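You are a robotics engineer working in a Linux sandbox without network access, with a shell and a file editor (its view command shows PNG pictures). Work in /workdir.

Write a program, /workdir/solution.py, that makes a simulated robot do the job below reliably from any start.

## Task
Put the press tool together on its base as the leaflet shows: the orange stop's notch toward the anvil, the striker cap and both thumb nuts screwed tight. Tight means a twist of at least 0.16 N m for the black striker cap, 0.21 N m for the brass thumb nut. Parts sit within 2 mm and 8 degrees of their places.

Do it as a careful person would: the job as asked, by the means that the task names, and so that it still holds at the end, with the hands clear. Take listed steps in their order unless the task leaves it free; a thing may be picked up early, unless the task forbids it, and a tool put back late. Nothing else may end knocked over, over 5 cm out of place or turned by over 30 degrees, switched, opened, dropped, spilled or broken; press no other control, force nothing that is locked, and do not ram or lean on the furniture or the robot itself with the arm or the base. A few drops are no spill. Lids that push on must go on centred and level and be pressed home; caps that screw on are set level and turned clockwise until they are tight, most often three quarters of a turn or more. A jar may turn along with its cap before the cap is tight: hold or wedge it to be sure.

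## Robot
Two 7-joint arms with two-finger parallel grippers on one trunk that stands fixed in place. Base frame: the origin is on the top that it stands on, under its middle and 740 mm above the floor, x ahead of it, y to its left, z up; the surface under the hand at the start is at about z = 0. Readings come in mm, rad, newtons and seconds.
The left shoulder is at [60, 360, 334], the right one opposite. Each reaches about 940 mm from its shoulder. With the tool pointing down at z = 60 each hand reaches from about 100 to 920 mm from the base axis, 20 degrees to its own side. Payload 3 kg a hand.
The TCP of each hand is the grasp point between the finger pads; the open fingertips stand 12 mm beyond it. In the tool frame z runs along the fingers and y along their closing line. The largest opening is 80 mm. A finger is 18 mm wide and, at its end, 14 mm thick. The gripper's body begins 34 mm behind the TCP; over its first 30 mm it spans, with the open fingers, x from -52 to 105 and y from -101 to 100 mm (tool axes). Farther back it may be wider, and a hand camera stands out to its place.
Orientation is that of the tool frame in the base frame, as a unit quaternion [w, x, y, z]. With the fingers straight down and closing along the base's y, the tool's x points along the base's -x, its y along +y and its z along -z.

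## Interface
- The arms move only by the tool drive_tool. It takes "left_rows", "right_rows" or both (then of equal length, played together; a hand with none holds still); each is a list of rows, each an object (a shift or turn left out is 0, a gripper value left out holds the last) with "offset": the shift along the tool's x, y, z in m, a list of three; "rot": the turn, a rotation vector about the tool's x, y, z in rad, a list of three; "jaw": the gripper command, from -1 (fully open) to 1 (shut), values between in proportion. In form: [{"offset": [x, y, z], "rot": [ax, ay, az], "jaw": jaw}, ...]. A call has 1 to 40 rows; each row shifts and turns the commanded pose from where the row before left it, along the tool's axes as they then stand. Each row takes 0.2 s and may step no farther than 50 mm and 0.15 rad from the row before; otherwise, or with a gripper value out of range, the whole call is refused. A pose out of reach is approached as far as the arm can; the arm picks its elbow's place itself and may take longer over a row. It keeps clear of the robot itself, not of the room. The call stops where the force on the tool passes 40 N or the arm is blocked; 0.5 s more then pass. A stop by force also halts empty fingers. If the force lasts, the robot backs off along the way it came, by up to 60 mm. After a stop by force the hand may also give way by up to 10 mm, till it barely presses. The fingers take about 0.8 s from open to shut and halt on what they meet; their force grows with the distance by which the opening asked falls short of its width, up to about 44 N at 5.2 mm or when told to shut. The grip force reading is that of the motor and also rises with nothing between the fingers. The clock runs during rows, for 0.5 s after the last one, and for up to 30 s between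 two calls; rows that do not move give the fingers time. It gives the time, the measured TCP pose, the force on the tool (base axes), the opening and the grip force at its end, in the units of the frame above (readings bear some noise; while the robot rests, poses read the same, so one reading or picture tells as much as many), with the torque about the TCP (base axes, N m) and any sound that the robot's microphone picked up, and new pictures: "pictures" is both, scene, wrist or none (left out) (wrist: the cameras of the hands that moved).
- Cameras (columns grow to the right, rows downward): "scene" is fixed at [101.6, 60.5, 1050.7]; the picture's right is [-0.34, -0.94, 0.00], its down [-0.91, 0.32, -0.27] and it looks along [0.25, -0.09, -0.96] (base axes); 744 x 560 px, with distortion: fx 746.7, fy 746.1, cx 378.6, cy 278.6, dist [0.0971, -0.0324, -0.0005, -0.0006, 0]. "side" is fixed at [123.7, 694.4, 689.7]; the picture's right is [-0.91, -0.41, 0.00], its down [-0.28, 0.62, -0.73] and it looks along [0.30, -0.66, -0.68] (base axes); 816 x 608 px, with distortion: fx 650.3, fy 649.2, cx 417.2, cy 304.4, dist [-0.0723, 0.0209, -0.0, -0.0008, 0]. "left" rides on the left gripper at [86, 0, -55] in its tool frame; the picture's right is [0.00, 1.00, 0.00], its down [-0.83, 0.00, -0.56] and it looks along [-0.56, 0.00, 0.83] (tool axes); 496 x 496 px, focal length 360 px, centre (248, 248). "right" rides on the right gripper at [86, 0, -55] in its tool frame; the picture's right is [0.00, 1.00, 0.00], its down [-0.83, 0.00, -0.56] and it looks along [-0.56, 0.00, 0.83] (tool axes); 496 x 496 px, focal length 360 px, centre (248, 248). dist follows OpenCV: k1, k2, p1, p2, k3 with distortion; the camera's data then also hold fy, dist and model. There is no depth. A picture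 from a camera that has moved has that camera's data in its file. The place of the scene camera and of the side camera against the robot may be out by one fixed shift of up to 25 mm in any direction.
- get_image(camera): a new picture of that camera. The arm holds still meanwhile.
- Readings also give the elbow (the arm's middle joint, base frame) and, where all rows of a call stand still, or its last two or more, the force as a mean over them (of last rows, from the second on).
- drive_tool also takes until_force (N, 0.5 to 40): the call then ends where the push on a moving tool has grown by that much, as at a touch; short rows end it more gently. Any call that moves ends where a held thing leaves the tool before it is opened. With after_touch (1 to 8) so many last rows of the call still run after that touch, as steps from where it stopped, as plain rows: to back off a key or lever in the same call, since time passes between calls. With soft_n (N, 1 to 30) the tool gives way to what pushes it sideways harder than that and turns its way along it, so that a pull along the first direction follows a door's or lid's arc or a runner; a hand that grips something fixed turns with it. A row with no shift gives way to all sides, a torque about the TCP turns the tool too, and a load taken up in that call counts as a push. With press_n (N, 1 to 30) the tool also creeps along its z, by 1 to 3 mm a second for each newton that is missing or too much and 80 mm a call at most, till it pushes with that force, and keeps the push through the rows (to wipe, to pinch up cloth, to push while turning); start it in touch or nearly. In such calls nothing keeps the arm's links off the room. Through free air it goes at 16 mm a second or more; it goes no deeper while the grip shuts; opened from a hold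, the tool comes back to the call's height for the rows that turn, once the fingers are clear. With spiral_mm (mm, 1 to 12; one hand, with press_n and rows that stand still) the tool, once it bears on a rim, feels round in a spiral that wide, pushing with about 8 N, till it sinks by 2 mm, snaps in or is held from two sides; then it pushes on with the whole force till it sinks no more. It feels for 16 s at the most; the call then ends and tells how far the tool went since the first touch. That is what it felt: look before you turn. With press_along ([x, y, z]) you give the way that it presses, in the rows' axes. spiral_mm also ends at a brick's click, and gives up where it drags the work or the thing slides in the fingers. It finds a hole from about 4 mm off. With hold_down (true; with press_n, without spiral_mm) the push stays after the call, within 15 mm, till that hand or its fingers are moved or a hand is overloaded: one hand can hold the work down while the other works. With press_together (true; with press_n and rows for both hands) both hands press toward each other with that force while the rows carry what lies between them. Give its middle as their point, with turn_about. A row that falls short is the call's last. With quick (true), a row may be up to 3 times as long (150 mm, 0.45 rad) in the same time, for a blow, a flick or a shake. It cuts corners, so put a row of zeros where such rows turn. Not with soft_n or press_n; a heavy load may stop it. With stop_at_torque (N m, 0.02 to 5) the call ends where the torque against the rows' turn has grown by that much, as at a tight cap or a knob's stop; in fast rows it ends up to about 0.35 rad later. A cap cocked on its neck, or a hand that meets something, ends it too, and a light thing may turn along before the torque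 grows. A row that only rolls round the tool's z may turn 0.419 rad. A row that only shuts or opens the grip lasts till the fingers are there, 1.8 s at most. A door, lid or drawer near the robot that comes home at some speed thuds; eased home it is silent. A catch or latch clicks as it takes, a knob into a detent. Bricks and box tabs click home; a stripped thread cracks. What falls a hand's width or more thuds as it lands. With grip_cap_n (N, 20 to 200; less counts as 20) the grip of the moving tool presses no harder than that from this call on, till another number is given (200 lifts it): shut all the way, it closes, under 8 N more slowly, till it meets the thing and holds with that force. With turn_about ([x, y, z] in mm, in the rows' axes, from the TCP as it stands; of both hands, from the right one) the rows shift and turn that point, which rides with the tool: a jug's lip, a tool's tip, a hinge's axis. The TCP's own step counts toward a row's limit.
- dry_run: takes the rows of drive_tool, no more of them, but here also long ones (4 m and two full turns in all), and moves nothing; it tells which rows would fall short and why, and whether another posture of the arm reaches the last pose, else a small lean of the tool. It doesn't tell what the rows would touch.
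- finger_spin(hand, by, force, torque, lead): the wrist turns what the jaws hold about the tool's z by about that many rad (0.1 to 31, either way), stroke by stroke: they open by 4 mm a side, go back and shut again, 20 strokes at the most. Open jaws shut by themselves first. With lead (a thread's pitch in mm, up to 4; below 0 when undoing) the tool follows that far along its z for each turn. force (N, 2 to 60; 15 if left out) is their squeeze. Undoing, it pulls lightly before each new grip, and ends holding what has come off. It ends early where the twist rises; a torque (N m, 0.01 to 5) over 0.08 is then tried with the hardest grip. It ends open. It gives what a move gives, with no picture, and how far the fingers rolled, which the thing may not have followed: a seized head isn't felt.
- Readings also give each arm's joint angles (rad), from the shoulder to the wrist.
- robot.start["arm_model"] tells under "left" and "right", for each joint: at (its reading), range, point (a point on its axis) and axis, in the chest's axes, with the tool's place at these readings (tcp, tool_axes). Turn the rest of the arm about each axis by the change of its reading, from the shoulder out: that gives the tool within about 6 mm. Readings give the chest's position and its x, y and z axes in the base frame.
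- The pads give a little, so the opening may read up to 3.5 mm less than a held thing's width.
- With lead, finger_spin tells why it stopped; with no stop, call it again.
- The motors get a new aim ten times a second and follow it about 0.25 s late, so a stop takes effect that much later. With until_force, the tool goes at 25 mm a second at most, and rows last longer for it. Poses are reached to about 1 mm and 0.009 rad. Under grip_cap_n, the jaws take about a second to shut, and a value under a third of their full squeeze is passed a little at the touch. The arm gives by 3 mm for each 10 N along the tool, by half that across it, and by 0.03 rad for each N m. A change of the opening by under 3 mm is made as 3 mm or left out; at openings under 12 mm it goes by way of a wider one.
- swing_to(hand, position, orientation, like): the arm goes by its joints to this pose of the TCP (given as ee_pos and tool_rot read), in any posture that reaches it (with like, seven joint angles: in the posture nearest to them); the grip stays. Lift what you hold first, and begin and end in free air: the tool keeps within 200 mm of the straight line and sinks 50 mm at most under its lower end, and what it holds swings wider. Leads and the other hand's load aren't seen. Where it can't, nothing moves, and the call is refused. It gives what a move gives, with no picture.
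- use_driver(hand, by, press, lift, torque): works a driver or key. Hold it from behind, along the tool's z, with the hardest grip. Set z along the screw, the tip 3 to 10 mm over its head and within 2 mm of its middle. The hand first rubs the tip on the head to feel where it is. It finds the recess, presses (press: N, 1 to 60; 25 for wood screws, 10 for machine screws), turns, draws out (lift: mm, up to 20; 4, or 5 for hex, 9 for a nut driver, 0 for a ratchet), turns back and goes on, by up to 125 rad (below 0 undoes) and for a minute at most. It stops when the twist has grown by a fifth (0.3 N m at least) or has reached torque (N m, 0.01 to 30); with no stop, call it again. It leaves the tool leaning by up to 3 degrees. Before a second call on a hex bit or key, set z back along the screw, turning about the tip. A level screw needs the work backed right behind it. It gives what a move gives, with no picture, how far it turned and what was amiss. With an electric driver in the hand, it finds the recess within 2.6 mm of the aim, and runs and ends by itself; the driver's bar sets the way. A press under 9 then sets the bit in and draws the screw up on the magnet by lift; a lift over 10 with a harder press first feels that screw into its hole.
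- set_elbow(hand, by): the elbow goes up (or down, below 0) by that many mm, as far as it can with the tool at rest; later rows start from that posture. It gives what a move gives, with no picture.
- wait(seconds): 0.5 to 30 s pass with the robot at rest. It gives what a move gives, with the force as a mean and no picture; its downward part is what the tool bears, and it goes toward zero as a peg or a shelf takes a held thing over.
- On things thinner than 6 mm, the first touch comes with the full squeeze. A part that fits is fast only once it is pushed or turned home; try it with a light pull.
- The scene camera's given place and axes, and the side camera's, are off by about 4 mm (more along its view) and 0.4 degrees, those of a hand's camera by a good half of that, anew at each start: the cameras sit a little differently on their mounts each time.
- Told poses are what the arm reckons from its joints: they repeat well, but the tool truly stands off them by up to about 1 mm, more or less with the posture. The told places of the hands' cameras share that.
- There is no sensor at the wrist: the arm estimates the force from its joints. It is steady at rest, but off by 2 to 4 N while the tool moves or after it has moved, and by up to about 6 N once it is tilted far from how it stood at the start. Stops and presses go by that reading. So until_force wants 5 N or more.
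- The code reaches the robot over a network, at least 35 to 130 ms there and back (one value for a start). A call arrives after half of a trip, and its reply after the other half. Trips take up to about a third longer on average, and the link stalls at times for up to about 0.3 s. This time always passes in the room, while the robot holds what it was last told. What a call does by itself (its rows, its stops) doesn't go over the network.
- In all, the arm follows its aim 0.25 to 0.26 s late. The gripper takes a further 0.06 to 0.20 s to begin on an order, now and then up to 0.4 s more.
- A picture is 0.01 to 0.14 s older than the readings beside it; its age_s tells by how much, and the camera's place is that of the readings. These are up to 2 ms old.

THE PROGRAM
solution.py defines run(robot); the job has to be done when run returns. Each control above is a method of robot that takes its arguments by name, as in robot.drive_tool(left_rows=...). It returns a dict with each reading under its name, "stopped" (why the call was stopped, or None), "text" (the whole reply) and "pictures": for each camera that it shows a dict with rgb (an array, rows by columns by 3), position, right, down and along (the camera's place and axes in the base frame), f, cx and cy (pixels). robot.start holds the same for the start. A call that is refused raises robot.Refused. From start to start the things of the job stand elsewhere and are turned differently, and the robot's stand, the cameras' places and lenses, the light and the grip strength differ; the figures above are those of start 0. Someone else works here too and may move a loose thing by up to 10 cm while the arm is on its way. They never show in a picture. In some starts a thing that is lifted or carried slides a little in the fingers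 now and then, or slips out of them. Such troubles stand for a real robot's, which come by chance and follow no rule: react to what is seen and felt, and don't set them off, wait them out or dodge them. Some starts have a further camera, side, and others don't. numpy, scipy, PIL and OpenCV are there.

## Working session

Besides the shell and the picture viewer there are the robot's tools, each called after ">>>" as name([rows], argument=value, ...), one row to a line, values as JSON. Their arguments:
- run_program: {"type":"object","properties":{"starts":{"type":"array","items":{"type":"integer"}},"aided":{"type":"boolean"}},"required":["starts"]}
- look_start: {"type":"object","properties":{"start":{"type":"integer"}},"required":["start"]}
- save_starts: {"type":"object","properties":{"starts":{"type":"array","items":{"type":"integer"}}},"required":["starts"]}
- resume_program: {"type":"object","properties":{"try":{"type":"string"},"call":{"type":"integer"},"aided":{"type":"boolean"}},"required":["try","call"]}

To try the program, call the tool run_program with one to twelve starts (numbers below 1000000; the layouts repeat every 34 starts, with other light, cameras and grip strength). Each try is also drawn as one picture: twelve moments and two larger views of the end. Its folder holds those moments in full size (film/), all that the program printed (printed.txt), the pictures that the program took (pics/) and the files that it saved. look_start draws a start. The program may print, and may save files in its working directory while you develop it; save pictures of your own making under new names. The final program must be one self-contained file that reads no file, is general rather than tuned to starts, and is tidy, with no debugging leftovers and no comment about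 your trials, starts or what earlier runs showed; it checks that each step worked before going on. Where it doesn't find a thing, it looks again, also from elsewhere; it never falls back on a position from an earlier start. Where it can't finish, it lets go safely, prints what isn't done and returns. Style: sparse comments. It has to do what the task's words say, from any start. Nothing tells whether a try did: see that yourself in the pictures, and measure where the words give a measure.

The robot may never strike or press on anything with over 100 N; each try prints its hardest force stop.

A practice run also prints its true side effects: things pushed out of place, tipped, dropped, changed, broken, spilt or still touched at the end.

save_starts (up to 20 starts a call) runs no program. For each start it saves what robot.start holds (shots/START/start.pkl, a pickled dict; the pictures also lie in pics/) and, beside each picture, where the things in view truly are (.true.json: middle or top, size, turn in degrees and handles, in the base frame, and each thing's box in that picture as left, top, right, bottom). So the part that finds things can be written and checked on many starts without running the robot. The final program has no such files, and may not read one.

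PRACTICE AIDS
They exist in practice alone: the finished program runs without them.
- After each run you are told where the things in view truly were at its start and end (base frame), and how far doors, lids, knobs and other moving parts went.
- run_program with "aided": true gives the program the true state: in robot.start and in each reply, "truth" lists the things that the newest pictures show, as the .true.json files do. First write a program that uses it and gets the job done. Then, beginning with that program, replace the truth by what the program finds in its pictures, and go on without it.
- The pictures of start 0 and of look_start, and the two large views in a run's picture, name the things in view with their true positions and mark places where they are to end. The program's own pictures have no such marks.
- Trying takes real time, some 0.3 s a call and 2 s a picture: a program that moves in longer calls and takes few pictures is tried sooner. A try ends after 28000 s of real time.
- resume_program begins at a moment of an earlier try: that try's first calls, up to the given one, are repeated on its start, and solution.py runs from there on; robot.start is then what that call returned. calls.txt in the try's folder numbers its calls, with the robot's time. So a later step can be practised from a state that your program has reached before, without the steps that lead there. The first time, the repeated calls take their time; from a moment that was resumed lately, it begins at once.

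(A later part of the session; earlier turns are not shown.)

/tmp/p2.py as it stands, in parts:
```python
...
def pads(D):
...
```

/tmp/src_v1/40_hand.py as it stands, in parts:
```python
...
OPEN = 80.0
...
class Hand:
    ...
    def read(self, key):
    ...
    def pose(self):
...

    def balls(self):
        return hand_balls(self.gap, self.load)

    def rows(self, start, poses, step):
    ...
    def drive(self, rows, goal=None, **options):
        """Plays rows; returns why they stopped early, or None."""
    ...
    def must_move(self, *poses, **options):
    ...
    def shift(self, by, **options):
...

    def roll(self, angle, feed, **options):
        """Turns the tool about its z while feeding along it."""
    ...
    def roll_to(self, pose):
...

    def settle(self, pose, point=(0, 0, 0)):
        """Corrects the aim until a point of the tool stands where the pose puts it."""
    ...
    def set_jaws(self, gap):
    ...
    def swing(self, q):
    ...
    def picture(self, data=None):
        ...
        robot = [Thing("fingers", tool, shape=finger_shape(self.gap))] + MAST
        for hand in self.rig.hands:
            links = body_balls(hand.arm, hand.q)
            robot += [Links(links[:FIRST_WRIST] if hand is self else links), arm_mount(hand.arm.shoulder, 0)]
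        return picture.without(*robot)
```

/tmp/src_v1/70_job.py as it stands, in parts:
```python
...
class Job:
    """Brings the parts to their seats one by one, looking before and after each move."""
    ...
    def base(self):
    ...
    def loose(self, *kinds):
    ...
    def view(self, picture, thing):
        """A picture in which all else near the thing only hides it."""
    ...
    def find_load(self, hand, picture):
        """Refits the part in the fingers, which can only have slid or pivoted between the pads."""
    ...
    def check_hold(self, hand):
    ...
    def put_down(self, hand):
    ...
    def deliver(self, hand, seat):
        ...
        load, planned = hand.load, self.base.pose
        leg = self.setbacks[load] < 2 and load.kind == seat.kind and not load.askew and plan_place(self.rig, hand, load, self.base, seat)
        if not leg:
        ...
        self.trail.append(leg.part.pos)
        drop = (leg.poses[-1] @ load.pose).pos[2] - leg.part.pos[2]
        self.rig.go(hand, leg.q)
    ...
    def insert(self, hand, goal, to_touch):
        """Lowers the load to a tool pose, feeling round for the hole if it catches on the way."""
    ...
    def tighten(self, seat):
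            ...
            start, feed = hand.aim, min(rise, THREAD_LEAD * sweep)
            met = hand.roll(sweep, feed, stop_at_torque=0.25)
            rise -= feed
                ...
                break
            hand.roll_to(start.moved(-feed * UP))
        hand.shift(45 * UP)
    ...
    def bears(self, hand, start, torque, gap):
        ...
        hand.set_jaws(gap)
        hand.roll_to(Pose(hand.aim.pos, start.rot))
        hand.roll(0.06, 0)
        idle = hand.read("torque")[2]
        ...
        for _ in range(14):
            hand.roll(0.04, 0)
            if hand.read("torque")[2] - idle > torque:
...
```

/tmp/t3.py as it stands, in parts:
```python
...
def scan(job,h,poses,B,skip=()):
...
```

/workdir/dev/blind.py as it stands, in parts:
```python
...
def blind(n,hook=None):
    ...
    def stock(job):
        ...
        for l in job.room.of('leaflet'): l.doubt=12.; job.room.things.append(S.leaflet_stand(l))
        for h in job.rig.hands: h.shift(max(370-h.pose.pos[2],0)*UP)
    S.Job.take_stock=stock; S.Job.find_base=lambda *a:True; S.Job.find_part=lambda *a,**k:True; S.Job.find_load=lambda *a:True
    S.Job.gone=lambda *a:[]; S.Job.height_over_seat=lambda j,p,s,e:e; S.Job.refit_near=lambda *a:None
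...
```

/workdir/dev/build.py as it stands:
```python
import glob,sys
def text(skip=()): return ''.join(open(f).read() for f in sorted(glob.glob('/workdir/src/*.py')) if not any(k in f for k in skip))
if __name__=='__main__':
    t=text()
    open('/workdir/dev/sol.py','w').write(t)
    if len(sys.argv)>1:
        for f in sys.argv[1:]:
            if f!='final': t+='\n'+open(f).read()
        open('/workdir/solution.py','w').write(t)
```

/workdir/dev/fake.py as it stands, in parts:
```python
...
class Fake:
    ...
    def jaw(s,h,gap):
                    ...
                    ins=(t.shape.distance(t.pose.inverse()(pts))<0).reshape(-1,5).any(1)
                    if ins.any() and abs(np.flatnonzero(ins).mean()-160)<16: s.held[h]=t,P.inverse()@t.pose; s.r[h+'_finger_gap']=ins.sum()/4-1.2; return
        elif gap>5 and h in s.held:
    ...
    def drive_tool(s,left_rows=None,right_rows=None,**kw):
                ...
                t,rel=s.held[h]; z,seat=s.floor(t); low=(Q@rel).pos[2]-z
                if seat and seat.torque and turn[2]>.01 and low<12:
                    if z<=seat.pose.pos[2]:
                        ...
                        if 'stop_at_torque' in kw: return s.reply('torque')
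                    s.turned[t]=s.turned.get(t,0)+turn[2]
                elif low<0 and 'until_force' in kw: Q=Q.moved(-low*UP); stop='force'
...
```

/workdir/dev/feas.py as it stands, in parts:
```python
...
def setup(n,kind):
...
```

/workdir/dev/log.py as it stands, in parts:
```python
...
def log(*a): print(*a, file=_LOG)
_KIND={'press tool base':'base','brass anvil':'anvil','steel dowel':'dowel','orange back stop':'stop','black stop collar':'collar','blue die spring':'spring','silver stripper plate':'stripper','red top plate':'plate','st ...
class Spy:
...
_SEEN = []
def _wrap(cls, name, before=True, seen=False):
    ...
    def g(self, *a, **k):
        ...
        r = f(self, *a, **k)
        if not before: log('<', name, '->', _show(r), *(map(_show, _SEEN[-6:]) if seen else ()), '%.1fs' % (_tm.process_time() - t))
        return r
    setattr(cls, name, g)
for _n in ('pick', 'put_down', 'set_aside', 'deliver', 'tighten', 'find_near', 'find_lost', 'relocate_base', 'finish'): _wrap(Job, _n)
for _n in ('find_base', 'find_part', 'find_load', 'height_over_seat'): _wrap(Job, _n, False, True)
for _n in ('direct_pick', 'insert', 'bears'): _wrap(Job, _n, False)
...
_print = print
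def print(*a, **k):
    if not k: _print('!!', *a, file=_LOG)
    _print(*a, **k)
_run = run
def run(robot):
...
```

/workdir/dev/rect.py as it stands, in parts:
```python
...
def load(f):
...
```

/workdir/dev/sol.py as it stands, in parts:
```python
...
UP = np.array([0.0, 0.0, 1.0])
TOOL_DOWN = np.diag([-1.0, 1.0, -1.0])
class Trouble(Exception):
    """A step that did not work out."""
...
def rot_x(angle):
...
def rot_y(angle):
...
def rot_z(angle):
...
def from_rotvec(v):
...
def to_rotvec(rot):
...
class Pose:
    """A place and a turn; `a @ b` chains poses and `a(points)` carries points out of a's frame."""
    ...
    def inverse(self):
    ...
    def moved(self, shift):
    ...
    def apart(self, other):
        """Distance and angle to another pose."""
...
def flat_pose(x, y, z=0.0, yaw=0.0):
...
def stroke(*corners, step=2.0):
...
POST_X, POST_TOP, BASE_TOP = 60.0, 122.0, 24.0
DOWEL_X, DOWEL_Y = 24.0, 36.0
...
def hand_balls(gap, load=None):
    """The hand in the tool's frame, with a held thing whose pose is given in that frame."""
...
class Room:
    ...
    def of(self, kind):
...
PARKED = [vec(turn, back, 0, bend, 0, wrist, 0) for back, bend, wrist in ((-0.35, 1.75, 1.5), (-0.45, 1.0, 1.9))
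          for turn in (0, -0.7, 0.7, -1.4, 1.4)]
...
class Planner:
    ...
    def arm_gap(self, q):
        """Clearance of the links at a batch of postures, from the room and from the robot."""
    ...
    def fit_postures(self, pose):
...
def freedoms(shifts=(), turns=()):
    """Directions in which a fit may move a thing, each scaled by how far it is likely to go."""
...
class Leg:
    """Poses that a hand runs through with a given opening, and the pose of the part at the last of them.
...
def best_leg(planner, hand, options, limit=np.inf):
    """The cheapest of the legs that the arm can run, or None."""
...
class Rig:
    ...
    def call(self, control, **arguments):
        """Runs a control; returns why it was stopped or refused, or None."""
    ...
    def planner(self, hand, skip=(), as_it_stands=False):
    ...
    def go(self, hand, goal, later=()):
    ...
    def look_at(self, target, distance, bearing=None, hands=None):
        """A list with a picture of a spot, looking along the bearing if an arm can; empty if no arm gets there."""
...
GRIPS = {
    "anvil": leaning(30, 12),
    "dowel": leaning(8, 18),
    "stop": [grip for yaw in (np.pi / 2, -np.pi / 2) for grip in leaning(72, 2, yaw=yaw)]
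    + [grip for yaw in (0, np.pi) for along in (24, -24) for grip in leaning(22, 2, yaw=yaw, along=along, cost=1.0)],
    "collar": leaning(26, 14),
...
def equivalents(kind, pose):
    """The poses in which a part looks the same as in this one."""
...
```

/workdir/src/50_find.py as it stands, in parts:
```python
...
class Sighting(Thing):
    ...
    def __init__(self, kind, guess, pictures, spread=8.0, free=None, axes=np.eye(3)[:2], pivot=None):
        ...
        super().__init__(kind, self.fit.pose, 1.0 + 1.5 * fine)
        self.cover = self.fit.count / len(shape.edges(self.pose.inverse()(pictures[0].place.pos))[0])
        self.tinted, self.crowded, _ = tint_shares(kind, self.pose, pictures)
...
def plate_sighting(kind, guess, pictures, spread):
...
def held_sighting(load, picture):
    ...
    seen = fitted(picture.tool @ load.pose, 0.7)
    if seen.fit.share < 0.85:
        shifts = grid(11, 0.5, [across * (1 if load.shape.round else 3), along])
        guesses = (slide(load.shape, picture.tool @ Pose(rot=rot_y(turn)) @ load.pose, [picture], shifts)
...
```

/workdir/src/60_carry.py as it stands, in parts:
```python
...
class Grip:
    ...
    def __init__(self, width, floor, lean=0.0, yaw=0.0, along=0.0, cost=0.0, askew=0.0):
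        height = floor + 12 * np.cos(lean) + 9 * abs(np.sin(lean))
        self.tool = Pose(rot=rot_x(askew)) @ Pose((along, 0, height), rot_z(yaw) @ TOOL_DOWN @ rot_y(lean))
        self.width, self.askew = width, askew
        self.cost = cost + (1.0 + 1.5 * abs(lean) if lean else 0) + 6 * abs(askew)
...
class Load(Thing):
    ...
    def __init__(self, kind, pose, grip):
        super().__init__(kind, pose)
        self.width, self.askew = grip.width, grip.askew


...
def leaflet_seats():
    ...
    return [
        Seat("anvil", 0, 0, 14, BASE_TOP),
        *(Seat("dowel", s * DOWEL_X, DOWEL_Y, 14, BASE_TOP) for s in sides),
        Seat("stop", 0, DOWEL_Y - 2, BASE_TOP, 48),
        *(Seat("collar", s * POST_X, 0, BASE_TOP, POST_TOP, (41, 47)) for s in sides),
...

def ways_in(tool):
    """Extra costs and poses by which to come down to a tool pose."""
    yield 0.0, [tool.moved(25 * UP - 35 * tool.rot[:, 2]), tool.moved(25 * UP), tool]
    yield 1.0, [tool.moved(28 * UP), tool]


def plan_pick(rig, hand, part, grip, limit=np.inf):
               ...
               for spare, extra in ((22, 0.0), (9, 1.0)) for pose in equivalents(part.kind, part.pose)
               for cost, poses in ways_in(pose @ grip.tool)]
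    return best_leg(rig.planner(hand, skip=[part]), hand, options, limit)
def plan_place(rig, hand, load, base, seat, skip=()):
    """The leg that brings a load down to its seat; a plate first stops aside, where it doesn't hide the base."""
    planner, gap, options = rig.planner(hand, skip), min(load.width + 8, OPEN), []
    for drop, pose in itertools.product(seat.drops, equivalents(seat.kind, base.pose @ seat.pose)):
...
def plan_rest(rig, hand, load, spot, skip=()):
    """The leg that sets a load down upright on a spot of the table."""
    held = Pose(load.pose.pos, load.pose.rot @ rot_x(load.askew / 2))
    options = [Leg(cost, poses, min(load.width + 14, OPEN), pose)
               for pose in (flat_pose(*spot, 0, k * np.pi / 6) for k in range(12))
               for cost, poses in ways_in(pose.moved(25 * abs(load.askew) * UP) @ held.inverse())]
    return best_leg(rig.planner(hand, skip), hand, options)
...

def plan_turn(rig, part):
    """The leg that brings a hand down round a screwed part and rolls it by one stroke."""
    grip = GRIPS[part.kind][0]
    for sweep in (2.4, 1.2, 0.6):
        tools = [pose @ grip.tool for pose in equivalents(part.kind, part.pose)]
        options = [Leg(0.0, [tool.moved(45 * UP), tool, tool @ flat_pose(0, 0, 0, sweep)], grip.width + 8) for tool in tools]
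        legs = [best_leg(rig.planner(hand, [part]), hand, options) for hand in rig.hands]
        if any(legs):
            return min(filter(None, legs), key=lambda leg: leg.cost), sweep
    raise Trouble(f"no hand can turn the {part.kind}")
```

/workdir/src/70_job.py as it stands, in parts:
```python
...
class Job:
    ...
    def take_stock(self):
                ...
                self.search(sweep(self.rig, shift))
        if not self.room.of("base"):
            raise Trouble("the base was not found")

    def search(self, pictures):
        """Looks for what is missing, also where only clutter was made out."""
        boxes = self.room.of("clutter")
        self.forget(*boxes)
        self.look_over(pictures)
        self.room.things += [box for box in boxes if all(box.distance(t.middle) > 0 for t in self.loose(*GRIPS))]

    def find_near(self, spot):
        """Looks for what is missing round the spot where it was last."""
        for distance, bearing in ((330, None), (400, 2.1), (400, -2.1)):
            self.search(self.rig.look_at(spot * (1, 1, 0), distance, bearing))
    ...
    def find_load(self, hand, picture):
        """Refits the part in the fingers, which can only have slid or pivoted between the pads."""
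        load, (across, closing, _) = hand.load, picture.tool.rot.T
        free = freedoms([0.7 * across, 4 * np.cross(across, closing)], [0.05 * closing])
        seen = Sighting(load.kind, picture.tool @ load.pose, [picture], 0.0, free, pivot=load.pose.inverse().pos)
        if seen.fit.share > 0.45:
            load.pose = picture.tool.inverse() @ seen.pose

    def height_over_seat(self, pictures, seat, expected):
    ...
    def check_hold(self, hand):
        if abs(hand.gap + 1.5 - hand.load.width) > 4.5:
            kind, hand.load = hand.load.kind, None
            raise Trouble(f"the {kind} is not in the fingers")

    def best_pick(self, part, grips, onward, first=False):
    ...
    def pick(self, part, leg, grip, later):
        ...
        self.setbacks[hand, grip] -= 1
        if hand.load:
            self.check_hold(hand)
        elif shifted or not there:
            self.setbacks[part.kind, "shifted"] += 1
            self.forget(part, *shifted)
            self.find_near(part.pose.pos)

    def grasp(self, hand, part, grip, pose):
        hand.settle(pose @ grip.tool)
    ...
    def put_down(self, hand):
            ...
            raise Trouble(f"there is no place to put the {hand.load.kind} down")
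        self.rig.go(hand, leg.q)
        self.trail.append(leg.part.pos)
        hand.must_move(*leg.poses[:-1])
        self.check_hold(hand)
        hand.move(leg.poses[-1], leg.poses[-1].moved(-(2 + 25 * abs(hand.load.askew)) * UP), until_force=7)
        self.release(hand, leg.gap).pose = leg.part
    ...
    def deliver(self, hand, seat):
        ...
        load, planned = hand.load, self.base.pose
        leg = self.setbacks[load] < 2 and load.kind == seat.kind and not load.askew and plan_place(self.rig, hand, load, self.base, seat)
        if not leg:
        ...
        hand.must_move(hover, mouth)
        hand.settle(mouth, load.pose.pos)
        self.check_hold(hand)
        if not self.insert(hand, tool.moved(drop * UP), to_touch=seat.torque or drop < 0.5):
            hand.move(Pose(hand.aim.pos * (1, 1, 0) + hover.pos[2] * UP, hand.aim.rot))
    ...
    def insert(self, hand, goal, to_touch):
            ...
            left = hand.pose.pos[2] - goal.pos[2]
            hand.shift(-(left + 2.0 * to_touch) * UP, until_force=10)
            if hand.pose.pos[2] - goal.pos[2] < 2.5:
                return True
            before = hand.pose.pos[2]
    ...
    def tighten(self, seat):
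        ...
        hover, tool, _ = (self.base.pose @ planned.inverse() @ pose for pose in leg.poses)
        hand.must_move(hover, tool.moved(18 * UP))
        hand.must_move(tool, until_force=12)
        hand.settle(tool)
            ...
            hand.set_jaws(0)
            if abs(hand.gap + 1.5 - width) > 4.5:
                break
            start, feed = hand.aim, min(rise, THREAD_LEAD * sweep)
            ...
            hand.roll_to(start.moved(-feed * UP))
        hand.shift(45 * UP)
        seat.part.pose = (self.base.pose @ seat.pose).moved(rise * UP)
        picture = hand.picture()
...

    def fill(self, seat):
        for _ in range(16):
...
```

```bash
cd /workdir; sed -i 's|self.cover = self.fit.count / len(shape.edges(self.pose.inverse()(pictures\[0\].place.pos))\[0\])|self.cover = self.fit.count / max(len(shape.edges(self.pose.inverse()(pictures[0].place.pos))[0]), 1)|' src/50_find.py; python3 dev/build.py; time OMP_NUM_THREADS=1 python3 dev/tload.py $(ls runs | grep -E "^012_")
```

```text
anvil -2,-1,16°(78) -5,0,16°(72) -2,-1,16°(79) | -2,-1,15°(79) -2,-1,15°(79) -5,0,16°(66) | 0,1,1°(85) -0,1,1°(88) -0,1,1°(88) | -1,1,0°(71) -1,1,0°(75) -0,1,4°(86) | -2,-1,16°(76) -2,-1,16°(76) -2,-1,16°(76) | -1,0,0°(94) -2,0,0°(94) -2,0,0°(95)
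dowel -0,0,0°(71) 0,0,0°(71) 0,-0,1°(69) | 1,-1,0°(68) 2,-2,0°(67) 1,-1,1°(69) | 0,-0,2°(76) -7,4,8°(82) -2,1,1°(89) | -0,0,2°(75) -7,5,8°(82) -5,4,5°(98) | -5,4,7°(89) -6,5,8°(83) -3,3,6°(83) | 1,0,1°(75) -4,4,6°(92) -5,5,7°(89) | 0,-0,1°(88) -5,3,6°(93) -4,3,6°(93) | -0,-0,1°(76) -5,3,6°(87) -4,2,5°(89) | 0,-0,0°(74) -5,4,9°(71) -3,2,5°(87) | 0,-29,0°(15) 5,-29,0°(11) 1,-24,13°(10) | -0,0,1°(83) -5,4,7°(95) -2,1,2°(95) | -0,0,1°(83) -4,3,4°(99) -5,4,6°(100)
stop 1,1,1°(83) -3,-3,33°(87) 1,1,0°(84) | 0,0,1°(80) -11,1,29°(90) -12,2,29°(91) | -1,-0,1°(88) -7,10,21°(94) -7,10,21°(95) | -1,0,1°(89) -1,0,1°(89) -1,0,1°(89) | 0,-0,0°(90) 0,-0,0°(93) -0,0,0°(84)
collar 0,0,1°(85) 1,-0,0°(83) 0,-0,0°(83) | -1,0,0°(76) -1,0,0°(76) 1,-0,7°(62) | 0,0,0°(98) -0,0,0°(98) 0,0,0°(98) | -1,0,0°(91) -1,1,0°(90) -1,1,1°(90) | -1,0,1°(95) -2,1,1°(95) -2,1,1°(95) | -0,-0,0°(95) 0,-0,0°(95) 0,-0,0°(97) | 1,0,0°(79) 1,1,0°(79) 1,0,0°(81) | -0,-0,1°(88) -0,-0,1°(88) -0,-0,0°(88) | -0,0,0°(94) -0,0,0°(94) -0,0,0°(95) | -1,-0,0°(80) -0,-0,0°(80) -0,-0,0°(80)
stripper 0,0,0°(54) 0,0,0°(54) 10,-4,18°(34) | 0,1,36°(75) 0,1,36°(76) 41,15,35°(37) | 0,0,1°(80) 0,0,1°(80) 0,0,1°(81) | -1,-0,0°(87) -1,-0,0°(87) -1,-0,0°(87) | -1,-0,0°(72) -0,-1,0°(83) -1,-0,0°(72)
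spring -1,3,2°(82) -1,2,2°(81) -2,3,3°(82) | -3,2,1°(70) -3,3,0°(66) -2,2,5°(88) | 0,-0,2°(65) -2,1,1°(71) -2,1,3°(76) | -0,0,1°(56) -2,3,2°(59) -3,3,2°(61)
plate -1,1,0°(63) -1,1,0°(63) 0,0,0°(62) | -0,-1,0°(82) -0,-1,0°(83) -0,-1,0°(82)
punch 1,0,1°(70) -1,1,1°(72) 0,1,0°(72) | 0,-1,0°(75) 0,-1,0°(74) 0,-0,0°(74)
cap 1,1,1°(54) -0,1,2°(63) -1,2,0°(61) | -0,-0,1°(60) -0,-0,1°(60) -0,-0,0°(62)
nut -2,2,1°(81) -2,2,1°(83) -2,2,2°(85) | -1,0,1°(79) -2,1,2°(80) -5,3,4°(75) | -1,-1,0°(62) -2,-0,1°(65) 0,-0,8°(57)
real	1m19.491s
user	1m16.131s
sys	0m3.305s
```

```bash
cd /workdir; python3 - <<'E'
def sub(p,*pairs):
    s=open(p).read()
    for a,b in pairs:
        assert s.count(a)==1,(p,a,s.count(a))
        s=s.replace(a,b)
    open(p,'w').write(s)
sub('src/50_find.py',("    if seen.fit.share < 0.85:\n","    if seen.fit.share < (0.85 if load.shape.radius > 50 else 0.45):\n"))
sub('src/40_hand.py',('''    def balls(self):
        return hand_balls(self.gap, self.load)
''','''    def holds(self, width):
        return abs(self.gap + 1.5 - width) < 4.5 and self.read("grip_force") > 5

    def balls(self):
        return hand_balls(self.gap, self.load)
'''))
sub('src/60_carry.py',
('''        self.width, self.askew = grip.width, grip.askew
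''','''        self.grip = grip
'''),
('Seat("anvil", 0, 0, 14, BASE_TOP),','Seat("anvil", 0, 0, 14, BASE_TOP, (0, 2)),'),
('Seat("stop", 0, DOWEL_Y - 2, BASE_TOP, 48),','Seat("stop", 0, DOWEL_Y - 2, BASE_TOP, 48, (0, 2)),'),
('''def ways_in(tool):
    """Extra costs and poses by which to come down to a tool pose."""
    yield 0.0, [tool.moved(25 * UP - 35 * tool.rot[:, 2]), tool.moved(25 * UP), tool]
    yield 1.0, [tool.moved(28 * UP), tool]
''','''def ways_in(tool, kind):
    """Extra costs and poses by which to come down to a tool pose."""
    yield 0.0, [tool.moved(25 * UP - 35 * tool.rot[:, 2]), tool.moved(25 * UP), tool]
    yield 1.0, [tool.moved(28 * UP), tool]
    if kind != "dowel":
        yield 2.0, [tool.moved(5 * UP - 45 * tool.rot[:, 2]), tool.moved(5 * UP), tool]
'''),
("ways_in(pose @ grip.tool)]","ways_in(pose @ grip.tool, part.kind)]"),
("min(load.width + 8, OPEN), []","min(load.grip.width + 8, OPEN), []"),
("rot_x(load.askew / 2))","rot_x(load.grip.askew / 2))"),
("min(load.width + 14, OPEN), pose)","min(load.grip.width + 14, OPEN), pose)"),
("ways_in(pose.moved(25 * abs(load.askew) * UP) @ held.inverse())]","ways_in(pose.moved(25 * abs(load.grip.askew) * UP) @ held.inverse(), load.kind)]"),
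('''        options = [Leg(0.0, [tool.moved(45 * UP), tool, tool @ flat_pose(0, 0, 0, sweep)], grip.width + 8) for tool in tools]
''','''        options = [Leg(cost, [tool.moved(height * UP), tool, tool @ flat_pose(0, 0, 0, sweep)], grip.width + 8)
                   for tool in tools for cost, height in ((0.0, 45), (1.0, 22))]
'''))
sub('src/70_job.py',
('''        if not self.room.of("base"):
            raise Trouble("the base was not found")
''','''        if not self.room.of("base"):
            raise Trouble("the base was not found")
        self.base.doubt = 1.0
        for plate in self.loose("plate", "stripper"):
            self.inspect(plate)

    def inspect(self, plate):
        """Looks at a plate from two sides, as one view hardly tells how high and how level it lies."""
        pictures = [self.view(p, plate) for turn in (1.0, -1.0) for p in self.rig.look_at(plate.middle, 290, plate.pose.yaw + turn * np.pi / 2)]
        seen = pictures and plate_sighting(plate.kind, plate.pose, pictures, 8.0)
        if seen and seen.score > 0.35:
            plate.pose, plate.doubt = seen.pose, 2.0
'''),
('''        """Refits the part in the fingers, which can only have slid or pivoted between the pads."""
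        load, (across, closing, _) = hand.load, picture.tool.rot.T
        free = freedoms([0.7 * across, 4 * np.cross(across, closing)], [0.05 * closing])
        seen = Sighting(load.kind, picture.tool @ load.pose, [picture], 0.0, free, pivot=load.pose.inverse().pos)
        if seen.fit.share > 0.45:
            load.pose = picture.tool.inverse() @ seen.pose
''','''        self.check_hold(hand)
        seen = held_sighting(hand.load, picture)
        if seen.fit.share > 0.45:
            hand.load.pose = picture.tool.inverse() @ seen.pose
        return seen.fit.share > 0.45
'''),
('''        if abs(hand.gap + 1.5 - hand.load.width) > 4.5:
            kind, hand.load = hand.load.kind, None
            raise Trouble(f"the {kind} is not in the fingers")
''','''        if not hand.holds(hand.load.grip.width):
            raise Trouble(f"the {hand.load.kind} is not in the fingers")
'''),
("-(2 + 25 * abs(hand.load.askew))","-(2 + 25 * abs(hand.load.grip.askew))"),
("and not load.askew and","and not load.grip.askew and"),
('''        self.rig.go(hand, leg.q)
        self.check_hold(hand)
        picture = hand.picture()
''','''        self.setbacks[hand, load.grip] += 1
        self.rig.go(hand, leg.q)
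        self.setbacks[hand, load.grip] -= 1
        picture = hand.picture()
'''),
('''        hand.settle(mouth, load.pose.pos)
        self.check_hold(hand)
''','''        aimed = load.pose
        self.find_load(hand, hand.picture())
        if np.any(np.greater(aimed.apart(load.pose), (2.5, 0.06))):
            hand.must_move(hover)
            raise Trouble(f"the {load.kind} slid in the fingers")
        hand.settle(mouth, aimed.pos)
        self.check_hold(hand)
'''),
('''            hand.shift(-(left + 2.0 * to_touch) * UP, until_force=10)
''','''            hand.shift(-(left + 2.0 * to_touch) * UP, until_force=10)
            self.check_hold(hand)
'''),
("        hand.must_move(hover, tool.moved(18 * UP))\n","        hand.must_move(hover, tool.moved(18 * UP))\n"),
("            if abs(hand.gap + 1.5 - width) > 4.5:\n","            if not hand.holds(width):\n"),
("        hand.shift(45 * UP)\n        seat.part.pose","        hand.shift((hover.pos - tool.pos)[2] * UP)\n        seat.part.pose"),
('''                for hand in self.rig.hands:
                    if hand.pose.pos[2] < 150:
                        hand.shift(45 * UP, until_force=20)
        raise Hopeless''','''                self.recover()
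        raise Hopeless'''),
('''    def fill(self, seat):''','''    def recover(self):
        """Gets the hands out of a step that went wrong, and looks for what slipped from them."""
        self.rig.call("wait", seconds=1.0)
        for hand in self.rig.hands:
            lost = hand.load and not hand.holds(hand.load.grip.width)
            if lost:
                self.trail.insert(0, hand.pose.pos)
                hand.load = None
            if hand.pose.pos[2] < 150:
                hand.shift(45 * UP, until_force=20)
            if lost:
                hand.set_jaws(OPEN)
                for bearing in (0, 2.1, -2.1):
                    self.rig.look_at(self.trail[0] * (1, 1, 0), 380, bearing)

    def fill(self, seat):'''),
('''            if hand.load:
                try:
                    self.put_down(hand)
                except Trouble as trouble:
                    print(trouble)
            if hand.pose.pos[2] < 400:
                any(self.rig.swing(hand, q) for q in PARKED)
''','''            try:
                if hand.load:
                    self.put_down(hand)
                if hand.pose.pos[2] < 400:
                    any(self.rig.swing(hand, q) for q in PARKED)
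            except Trouble as trouble:
                print(trouble)
'''))
sub('dev/log.py',
("for _n in ('pick', 'put_down',","for _n in ('recover', 'pick', 'put_down',"),
("for _n in ('find_base', 'find_part', 'find_load', 'height_over_seat'): _wrap(Job, _n, False, True)","""for _n in ('find_base', 'find_part', 'find_load', 'height_over_seat', 'inspect'): _wrap(Job, _n, False, True)
_hs = held_sighting
def held_sighting(load, picture):
    r = _hs(load, picture); T = [t for t in Spy.truth or [] if _KIND.get(t['name']) == load.kind]
    if T:
        t = min(T, key=lambda t: np.linalg.norm(picture.tool.pos - t['centre'])); c = picture.tool.inverse()(t['centre'])
        log('< HELD', load.kind, 'true-grasp', c - load.grip.tool.inverse()(load.shape.height / 2 * UP), 'tilt', t.get('tilt'), 'seen-true', picture.tool.inverse()(r.middle) - c, 'tilt %.0f sh %.2f' % (np.degrees(r.pose.tilt), r.fit.share))
    del _SEEN[:]
    return r"""),
("*(map(_show, _SEEN[-6:]) if seen else ())","*(map(_show, sorted(_SEEN, key=lambda s: -s.score)[:2]) if seen else ())"))
sub('dev/fake.py',("s.r[h+'_finger_gap']=ins.sum()/4-1.2; return","s.r[h+'_finger_gap']=ins.sum()/4-1.2; s.r[h+'_grip_force']=30; return"))
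sub('dev/blind.py',("S.Job.find_load=lambda *a:True","S.Job.find_load=lambda *a:True; S.Job.inspect=lambda *a:None"),("for h in job.rig.hands: h.shift(max(370","job.base.doubt=1.\n        for h in job.rig.hands: h.shift(max(370"))
E
python3 dev/build.py dev/log.py; export OMP_NUM_THREADS=1; (timeout 570 python3 dev/blind.py 2 21 0 1 3 5 6 8 9 10 11 12 14 16 > /tmp/a.txt 2>&1 &  timeout 570 python3 dev/blind.py 32 31 15 17 18 19 20 24 25 26 27 28 29 33 > /tmp/b.txt 2>&1; wait); cut -c1-250 /tmp/a.txt /tmp/b.txt
```

```text
2 31s swings 69 rests 1 picks 14 worst 6.0 refused 0 Giving up: search | Not done: nut | 
21 50s swings 60 rests 0 picks 13 worst 5.4 refused 0 Giving up: search | Not done: nut | 
0 23s swings 66 rests 1 picks 15 worst 5.4 refused 0 The press tool is together. | 
1 29s swings 67 rests 0 picks 14 worst 3.9 refused 0 The press tool is together. | 
3 21s swings 65 rests 0 picks 14 worst 4.0 refused 0 The press tool is together. | 
5 22s swings 65 rests 0 picks 14 worst 5.4 refused 0 The press tool is together. | 
6 30s swings 66 rests 0 picks 14 worst 6.1 refused 0 The press tool is together. | 
8 22s swings 54 rests 0 picks 14 worst 3.9 refused 0 The press tool is together. | 
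9 25s swings 68 rests 0 picks 14 worst 4.2 refused 0 The press tool is together. | 
10 32s swings 64 rests 0 picks 14 worst 7.7 refused 0 the left arm finds no clear way; trying again | The press tool is together. | 
11 36s swings 66 rests 0 picks 14 worst 7.1 refused 0 The press tool is together. | 
12 31s swings 68 rests 0 picks 14 worst 6.0 refused 0 The press tool is together. | 
14 41s swings 65 rests 0 picks 14 worst 8.0 refused 0 The press tool is together. | 
16 50s swings 71 rests 0 picks 14 worst 5.5 refused 0 The press tool is together. | 
32 20s swings 60 rests 0 picks 14 worst 3.9 refused 0 The press tool is together. | 
31 20s swings 17 rests 8 picks 11 worst 4.9 refused 0 Giving up: the stop could not be put in its place | Not done: stop, collar, collar, stripper, spring, spring, plate, punch, cap, nut, nut | 
15 67s swings 57 rests 0 picks 12 worst 6.7 refused 0 p; trying again | no hand can turn the cap; trying again | no hand can turn the cap; trying again | no hand can turn the cap; trying again | no hand can turn the cap; trying again | no hand can tu
17 26s swings 69 rests 0 picks 14 worst 4.7 refused 0 The press tool is together. | 
18 18s swings 66 rests 0 picks 14 worst 4.8 refused 0 The press tool is together. | 
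19 26s swings 80 rests 1 picks 15 worst 6.6 refused 0 The press tool is together. | 
20 17s swings 55 rests 0 picks 14 worst 5.9 refused 0 The press tool is together. | 
24 18s swings 55 rests 0 picks 14 worst 3.5 refused 0 The press tool is together. | 
25 26s swings 66 rests 0 picks 14 worst 4.3 refused 0 The press tool is together. | 
26 19s swings 60 rests 0 picks 14 worst 3.5 refused 0 The press tool is together. | 
27 32s swings 77 rests 0 picks 14 worst 4.7 refused 0 The press tool is together. | 
28 32s swings 69 rests 0 picks 14 worst 6.8 refused 0 The press tool is together. | 
29 32s swings 65 rests 0 picks 14 worst 4.7 refused 0 The press tool is together. | 
33 36s swings 63 rests 0 picks 14 worst 4.9 refused 0 The press tool is together. | 
```

```bash
cd /workdir; cat > /tmp/t4.py <<'E'
import sys; sys.path[:0]=['/workdir/dev','/tmp']
from t3 import *
job,seat=setup(2,'nut'); part=min(job.loose('nut'),key=lambda t:np.linalg.norm(t.pose.pos[:2]-(133,-456))); h=job.rig.hands[1]
for gi in (6,7):
  g=GRIPS['nut'][gi]; E=equivalents('nut',part.pose); E=E[15:20] if gi==6 else E[3:8]
  for f in (lambda T:T, lambda T:T.moved(5*UP), lambda T:T.moved(5*UP-45*T.rot[:,2]), lambda T:T.moved(25*UP)):
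    scan(job,h,[f(p@g.tool) for p in E],hand_balls(41),[part])
  P=job.rig.planner(h,[part])
  for p in E:
    q=P.fit_postures(p@g.tool); 
    if len(q): print(len(q),q[P.arm_gap(q).argmax()])
job,seat=setup(15,'cap'); h=job.rig.hands[1]; job.base.doubt=1
t=job.loose('cap')[0]; t.pose=(job.base.pose@seat.pose).moved(4*UP)
for dz in(0,22,45): scan(job,h,[(p@GRIPS['cap'][0].tool).moved(dz*UP) for p in equivalents('cap',t.pose)],hand_balls(46),[t])
job,seat=setup(31,'stop'); job.base.doubt=1; print(job.loose('stop')[0].pose.pos)
for h in job.rig.hands: scan(job,h,[job.base.pose@seat.pose@g.tool for g in GRIPS['stop']],hand_balls(80))
E
OMP_NUM_THREADS=1 python3 /tmp/t4.py; grep -v "^  #" /tmp/dry/b31/log.txt | sed -n 14,30p | cut -c1-200
```

```text
-5/28nu/38 -2/23nu/40 1/23nu/40 -1/25nu/34 -3/18nu/7
-5/30nu/38 -2/26nu/40 1/27nu/40 -1/29nu/29 -3/20nu/7
18/40nu/-99 22/40nu/-99 25/40nu/25 23/40nu/-99 19/40ba/-99
-5/38nu/40 -2/39nu/-99 1/40nu/-99 -1/40nu/-99 -3/33nu/-0
43 [-0.94  0.66 -0.4   2.68 -2.46 -0.52 -0.56]
31 [-0.78  0.66 -0.4   2.64 -2.58 -0.52 -0.53]
28 [-0.57  0.68 -0.46  2.63 -2.63 -0.53 -0.59]
28 [-0.32  0.71 -0.57  2.63 -2.6  -0.53 -0.74]
27 [-0.06  0.75 -0.7   2.66 -2.52 -0.52 -0.95]
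-6/23nu/20 -4/8nu/20 -2/7nu/20 -3/8nu/20 -5/12nu/16
-6/26nu/25 -3/13nu/25 -1/12nu/25 -2/12nu/25 -4/12nu/19
29/40nu/40 38/40nu/40 40/33nu/40 40/30nu/40 32/30nu/18
-6/38nu/40 2/33nu/40 9/32nu/40 4/32nu/40 -4/18nu/33
105 [ 0.43 -0.91 -2.21  2.84 -0.86  1.14  0.85]
109 [-2.7   1.11  1.    2.78 -1.03  1.41  0.91]
113 [-2.79  1.55  1.05  2.73 -1.27  1.92  1.  ]
113 [-2.45  1.21  1.05  2.76 -1.16  1.65  0.82]
115 [-2.45 -0.78  2.25  2.84  0.74  1.06 -0.74]
40/9pl/40 40/9pl/40 40/9pl/40 40/9pl/40 40/9pl/40 40/9pl/40 40/9pl/40 40/9pl/40 40/9pl/40 40/9pl/40 40/9pl/40 40/9pl/40 40/9pl/40 40/9pl/40 40/9pl/40 40/9pl/40 40/9pl/40 40/9pl/40 40/9pl/40 40/9pl/40 40/9pl/40 40/9pl/40 40/9pl/40 40/9pl/40
40/22pu/-99 40/22pu/-99 40/22pu/-99 40/22pu/-99 40/22pu/-99 40/22pu/-99 40/22pu/-99 40/22pu/-99 40/22pu/-99 40/22pu/-99 40/22pu/-99 40/22pu/-99 40/22pu/-99 40/22pu/-99 40/22pu/-99 40/22pu/-99 40/22pu/-99 40/22pu/-99 40/22pu/-99 40/22pu/-99 40/22pu/-99 40/22pu/-99 40/22pu/-99 40/22pu/-99
40/40pu/-99 40/40pu/-99 40/40pu/-99 40/40pu/-99 40/40pu/-99 40/40ba/-99 40/40ba/-99 40/40ba/-99 40/40pu/-99 40/40pu/-99 40/40pu/-99 40/40pu/-99 40/40pu/-99 40/40pu/-99 40/40pu/-99 40/40pu/-99 40/40pu/-99 40/40ba/-99 40/40ba/-99 40/40ba/-99 40/40pu/-99 40/40pu/-99 40/40pu/-99 40/40pu/-99
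[381. 140.   0.]
40/-17fi/32 40/-17fi/40 40/-18ba/23 40/-17fi/40 40/-23ba/23 40/-15fi/40 40/-17fi/32 40/-21ba/23 40/-17fi/40 40/-24ba/25 40/-17fi/40 40/-15ba/36 40/1an/18 40/-18ba/-3 40/2ba/20 40/-26fi/-40 40/2ba/6 40/-39fi/-50 40/1an/18 40/2ba/15 40/-15ba/5 40/-6ba/-6 40/-20ba/4 40/-20ba/-44 40/-24fi/18 40/-9fi/15 40/-32fi/2 40/-6ba/-6 40/-38fi/-13 40/-20ba/-15 40/-1fi/18 40/-18ba/5 40/-7fi/20 40/-23ba/6 40/0fi/6 40/-16ba/19
40/-17fi/32 40/-17fi/40 40/-18ba/23 40/-17fi/40 40/-23ba/23 40/-15fi/40 40/-17fi/32 40/-21ba/23 40/-17fi/40 40/-24ba/25 40/-17fi/40 40/-15ba/16 40/1an/18 40/-18ba/-3 40/2ba/20 40/-26fi/-40 40/2ba/6 40/-39fi/-50 40/1an/18 40/2ba/15 40/-15ba/5 40/-6ba/-6 40/-20ba/4 40/-20ba/-44 40/-24fi/18 40/-9fi/15 40/-32fi/2 40/-6ba/-6 40/-38fi/-13 40/-20ba/-15 40/-1fi/18 40/-18ba/5 40/-7fi/20 40/-23ba/6 40/0fi/6 40/-16ba/19
> pick <stop [381. 140.   0.]> leg(left 0.6 gap 44) grip(22 1.0 askew 0.0) leg(left 3.3 gap 30)
> deliver left seat:stop
> put_down left
< direct_pick -> [leg(left 0.4 gap 44) grip(22 1.0 askew 0.0) leg(left 3.4 gap 30)] 0.8s
< direct_pick -> [leg(left 0.3 gap 44) grip(22 1.0 askew 0.0) leg(left 3.4 gap 30)] 0.9s
> pick <stop [ 200. -110.    0.]> leg(left 0.3 gap 44) grip(22 1.0 askew 0.0) leg(left 3.4 gap 30)
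> deliver left seat:stop
> put_down left
< direct_pick -> [leg(left 0.3 gap 44) grip(22 1.0 askew 0.0) leg(left 3.4 gap 30)] 1.1s
< direct_pick -> [leg(left 0.3 gap 44) grip(22 1.0 askew 0.0) leg(left 3.4 gap 30)] 0.9s
> pick <stop [ 200. -110.    0.]> leg(left 0.3 gap 44) grip(22 1.0 askew 0.0) leg(left 3.4 gap 30)
> deliver left seat:stop
> put_down left
< direct_pick -> [leg(left 0.3 gap 44) grip(22 1.0 askew 0.0) leg(left 3.4 gap 30)] 0.9s
< direct_pick -> [leg(left 0.3 gap 44) grip(22 1.0 askew 0.0) leg(left 3.4 gap 30)] 0.8s
> pick <stop [ 200. -110.    0.]> leg(left 0.3 gap 44) grip(22 1.0 askew 0.0) leg(left 3.4 gap 30)
> deliver left seat:stop
```

```bash
cd /workdir; cat > dev/ed.py <<'E'
def sub(p,*pairs):
    p='/workdir/'+p; s=open(p).read()
    for a,b in pairs:
        assert s.count(a)==1,(p,a,s.count(a))
        s=s.replace(a,b)
    open(p,'w').write(s)
def between(p,a,b,new):
    p='/workdir/'+p; s=open(p).read(); i=s.index(a); j=s.index(b,i) if b else len(s)
    open(p,'w').write(s[:i]+new+s[j:])
E
python3 - <<'E'
import sys; sys.path.insert(0,'/workdir/dev')
from ed import *
sub('src/60_carry.py',
('''        self.tool = Pose(rot=rot_x(askew)) @ Pose((along, 0, height), rot_z(yaw) @ TOOL_DOWN @ rot_y(lean))
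''','''        back = 4.0 * (lean > 0.8)
        self.tool = Pose(rot=rot_x(askew)) @ flat_pose(along, 0, height, yaw) @ Pose((back, 0, 0), TOOL_DOWN @ rot_y(lean))
'''))
between('src/60_carry.py','def plan_turn',None,'''def plan_turn(rig, part):
    """The leg that brings a hand down round a screwed part and turns it by one stroke, and that stroke."""
    upright, *leant = GRIPS[part.kind][:3]
    for grips, sweep in (([upright], 2.4), ([upright], 1.2), (leant, 1.2), ([upright] + leant, 0.6)):
        options = [Leg(cost, [(pose @ grip.tool).moved(height * UP), pose @ grip.tool, pose @ flat_pose(0, 0, 0, -sweep) @ grip.tool],
                       grip.width + 8)
                   for grip in grips for pose in equivalents(part.kind, part.pose) for cost, height in ((0.0, 45), (1.0, 22))]
        legs = [best_leg(rig.planner(hand, [part]), hand, options) for hand in rig.hands]
        if any(legs):
            return min(filter(None, legs), key=lambda leg: leg.cost), sweep
    raise Trouble(f"no hand can turn the {part.kind}")
''')
between('src/40_hand.py','    def roll(self','    def settle','''    def turn(self, angle, feed, **options):
        """Turns the tool clockwise about the plumb line through its TCP while lowering it."""
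        down = -self.aim.rot[2]
        goal = Pose(self.aim.pos - feed * UP, rot_z(-angle) @ self.aim.rot)
        axis, most = (UP, 0.41) if down[2] > 0.998 else (down, 0.14)
        count = int(abs(angle) / most) + 1
        rows = [{"rot": (axis * angle / count).tolist(), "offset": (down * feed / count / 1000).tolist()}] * count
        return self.drive(rows, Pose(goal.pos, self.aim.rot @ from_rotvec(axis * angle)), **options)

    def turn_back(self, pose):
        if self.turn(-to_rotvec(pose.rot @ self.aim.rot.T)[2], (self.aim.pos - pose.pos)[2]):
            raise Trouble(f"the {self.name} hand could not turn back")

''')
sub('src/40_hand.py',('''        goal = Pose(self.aim.pos - feed * UP, rot_z(-angle) @ self.aim.rot)
''',''),("Pose(goal.pos, self.aim.rot @","Pose(self.aim.pos - feed * UP, self.aim.rot @"))
sub('src/70_job.py',("hand.roll(sweep, feed,","hand.turn(sweep, feed,"),("hand.roll_to(start.moved","hand.turn_back(start.moved"),("hand.roll_to(Pose(","hand.turn_back(Pose("),("hand.roll(0.06, 0)","hand.turn(0.06, 0)"),("hand.roll(0.04, 0)","hand.turn(0.04, 0)"),
("and plan_place(self.rig, hand, load, self.base, seat)","and plan_place(self.rig, hand, load.as_planned(), self.base, seat)"),
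("drop = (leg.poses[-1] @ load.pose).pos[2]","drop = (leg.poses[-1] @ load.as_planned().pose).pos[2]"))
sub('src/60_carry.py',('''        self.grip = grip
''','''        self.grip = grip

    def as_planned(self):
        """The load as its grip would have it, unless it lies well off that."""
        planned = self.grip.tool.inverse()
        return Load(self.kind, planned, self.grip) if np.all(np.less(planned.apart(self.pose), (2.5, 0.05))) else self
'''))
sub('dev/fake.py',("if seat and seat.torque and turn[2]>.01 and low<12:","if seat and seat.torque and -(P.rot@turn)[2]>.01 and low<12:"),("s.turned.get(t,0)+turn[2]","s.turned.get(t,0)-(P.rot@turn)[2]"))
E
python3 dev/build.py dev/log.py; export OMP_NUM_THREADS=1; (timeout 570 python3 dev/blind.py 2 21 4 > /tmp/a.txt 2>&1 &  timeout 570 python3 dev/blind.py 31 15 23 > /tmp/b.txt 2>&1; wait); cut -c1-250 /tmp/a.txt /tmp/b.txt
```

```text
2 50s swings 75 rests 1 picks 15 worst 6.0 refused 0 The press tool is together. | 
21 51s swings 69 rests 0 picks 14 worst 5.8 refused 0 The press tool is together. | 
4 45s swings 72 rests 0 picks 14 worst 7.3 refused 0 The press tool is together. | 
31 34s swings 60 rests 0 picks 14 worst 4.9 refused 0 The press tool is together. | 
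15 46s swings 71 rests 0 picks 14 worst 6.7 refused 0 The press tool is together. | 
23 35s swings 69 rests 0 picks 14 worst 5.5 refused 0 The press tool is together. | 
```

```bash
cd /workdir; python3 - <<'E'
import sys; sys.path.insert(0,'/workdir/dev')
from ed import *
sub('dev/log.py',("    _print(*a, **k)\n","    if k or 'trying' not in str(a[0]): _print(*a, **k)\n"))
E
cat > dev/rep.py <<'E'
import sys,glob,re
for d in sorted(glob.glob(f'/workdir/runs/{sys.argv[1]}*'),key=lambda d:int(d.split('start')[1])):
    L=open(d+'/log.txt').read().split('\n'); n=int(d.split('start')[1]); last=''; ev=[]
    for l in L:
        m=re.match(r'  #(\d+) t([\d.]+)',l)
        if m: last=m[1]; t=m[2]
        if 'left the tool' in l: ev.append(f'#{last} SLIP')
        elif l.startswith('!!'): ev.append(f'#{last} '+l[3:].replace('; trying again','')[:int(sys.argv[2]) if len(sys.argv)>2 else 80])
        elif l.startswith(('> put_down','> find_near','> find_lost','> relocate','< NO ROUTE','> reseat')): ev.append(l[2:11])
        elif 'REFUSED' in l: ev.append('refused')
    out=[]
    for e in ev:
        k=re.sub(r'#\d+ ','',e)
        if out and out[-1][0]==k: out[-1][2]+=1
        else: out.append([k,e,1])
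    print(f'== {n} (L{n%34}) t={t} calls={last}:',' | '.join(e+(f' x{c}' if c>1 else '') for _,e,c in out)[:1100])
E
python3 dev/build.py dev/log.py
```

```text
(no output)
```

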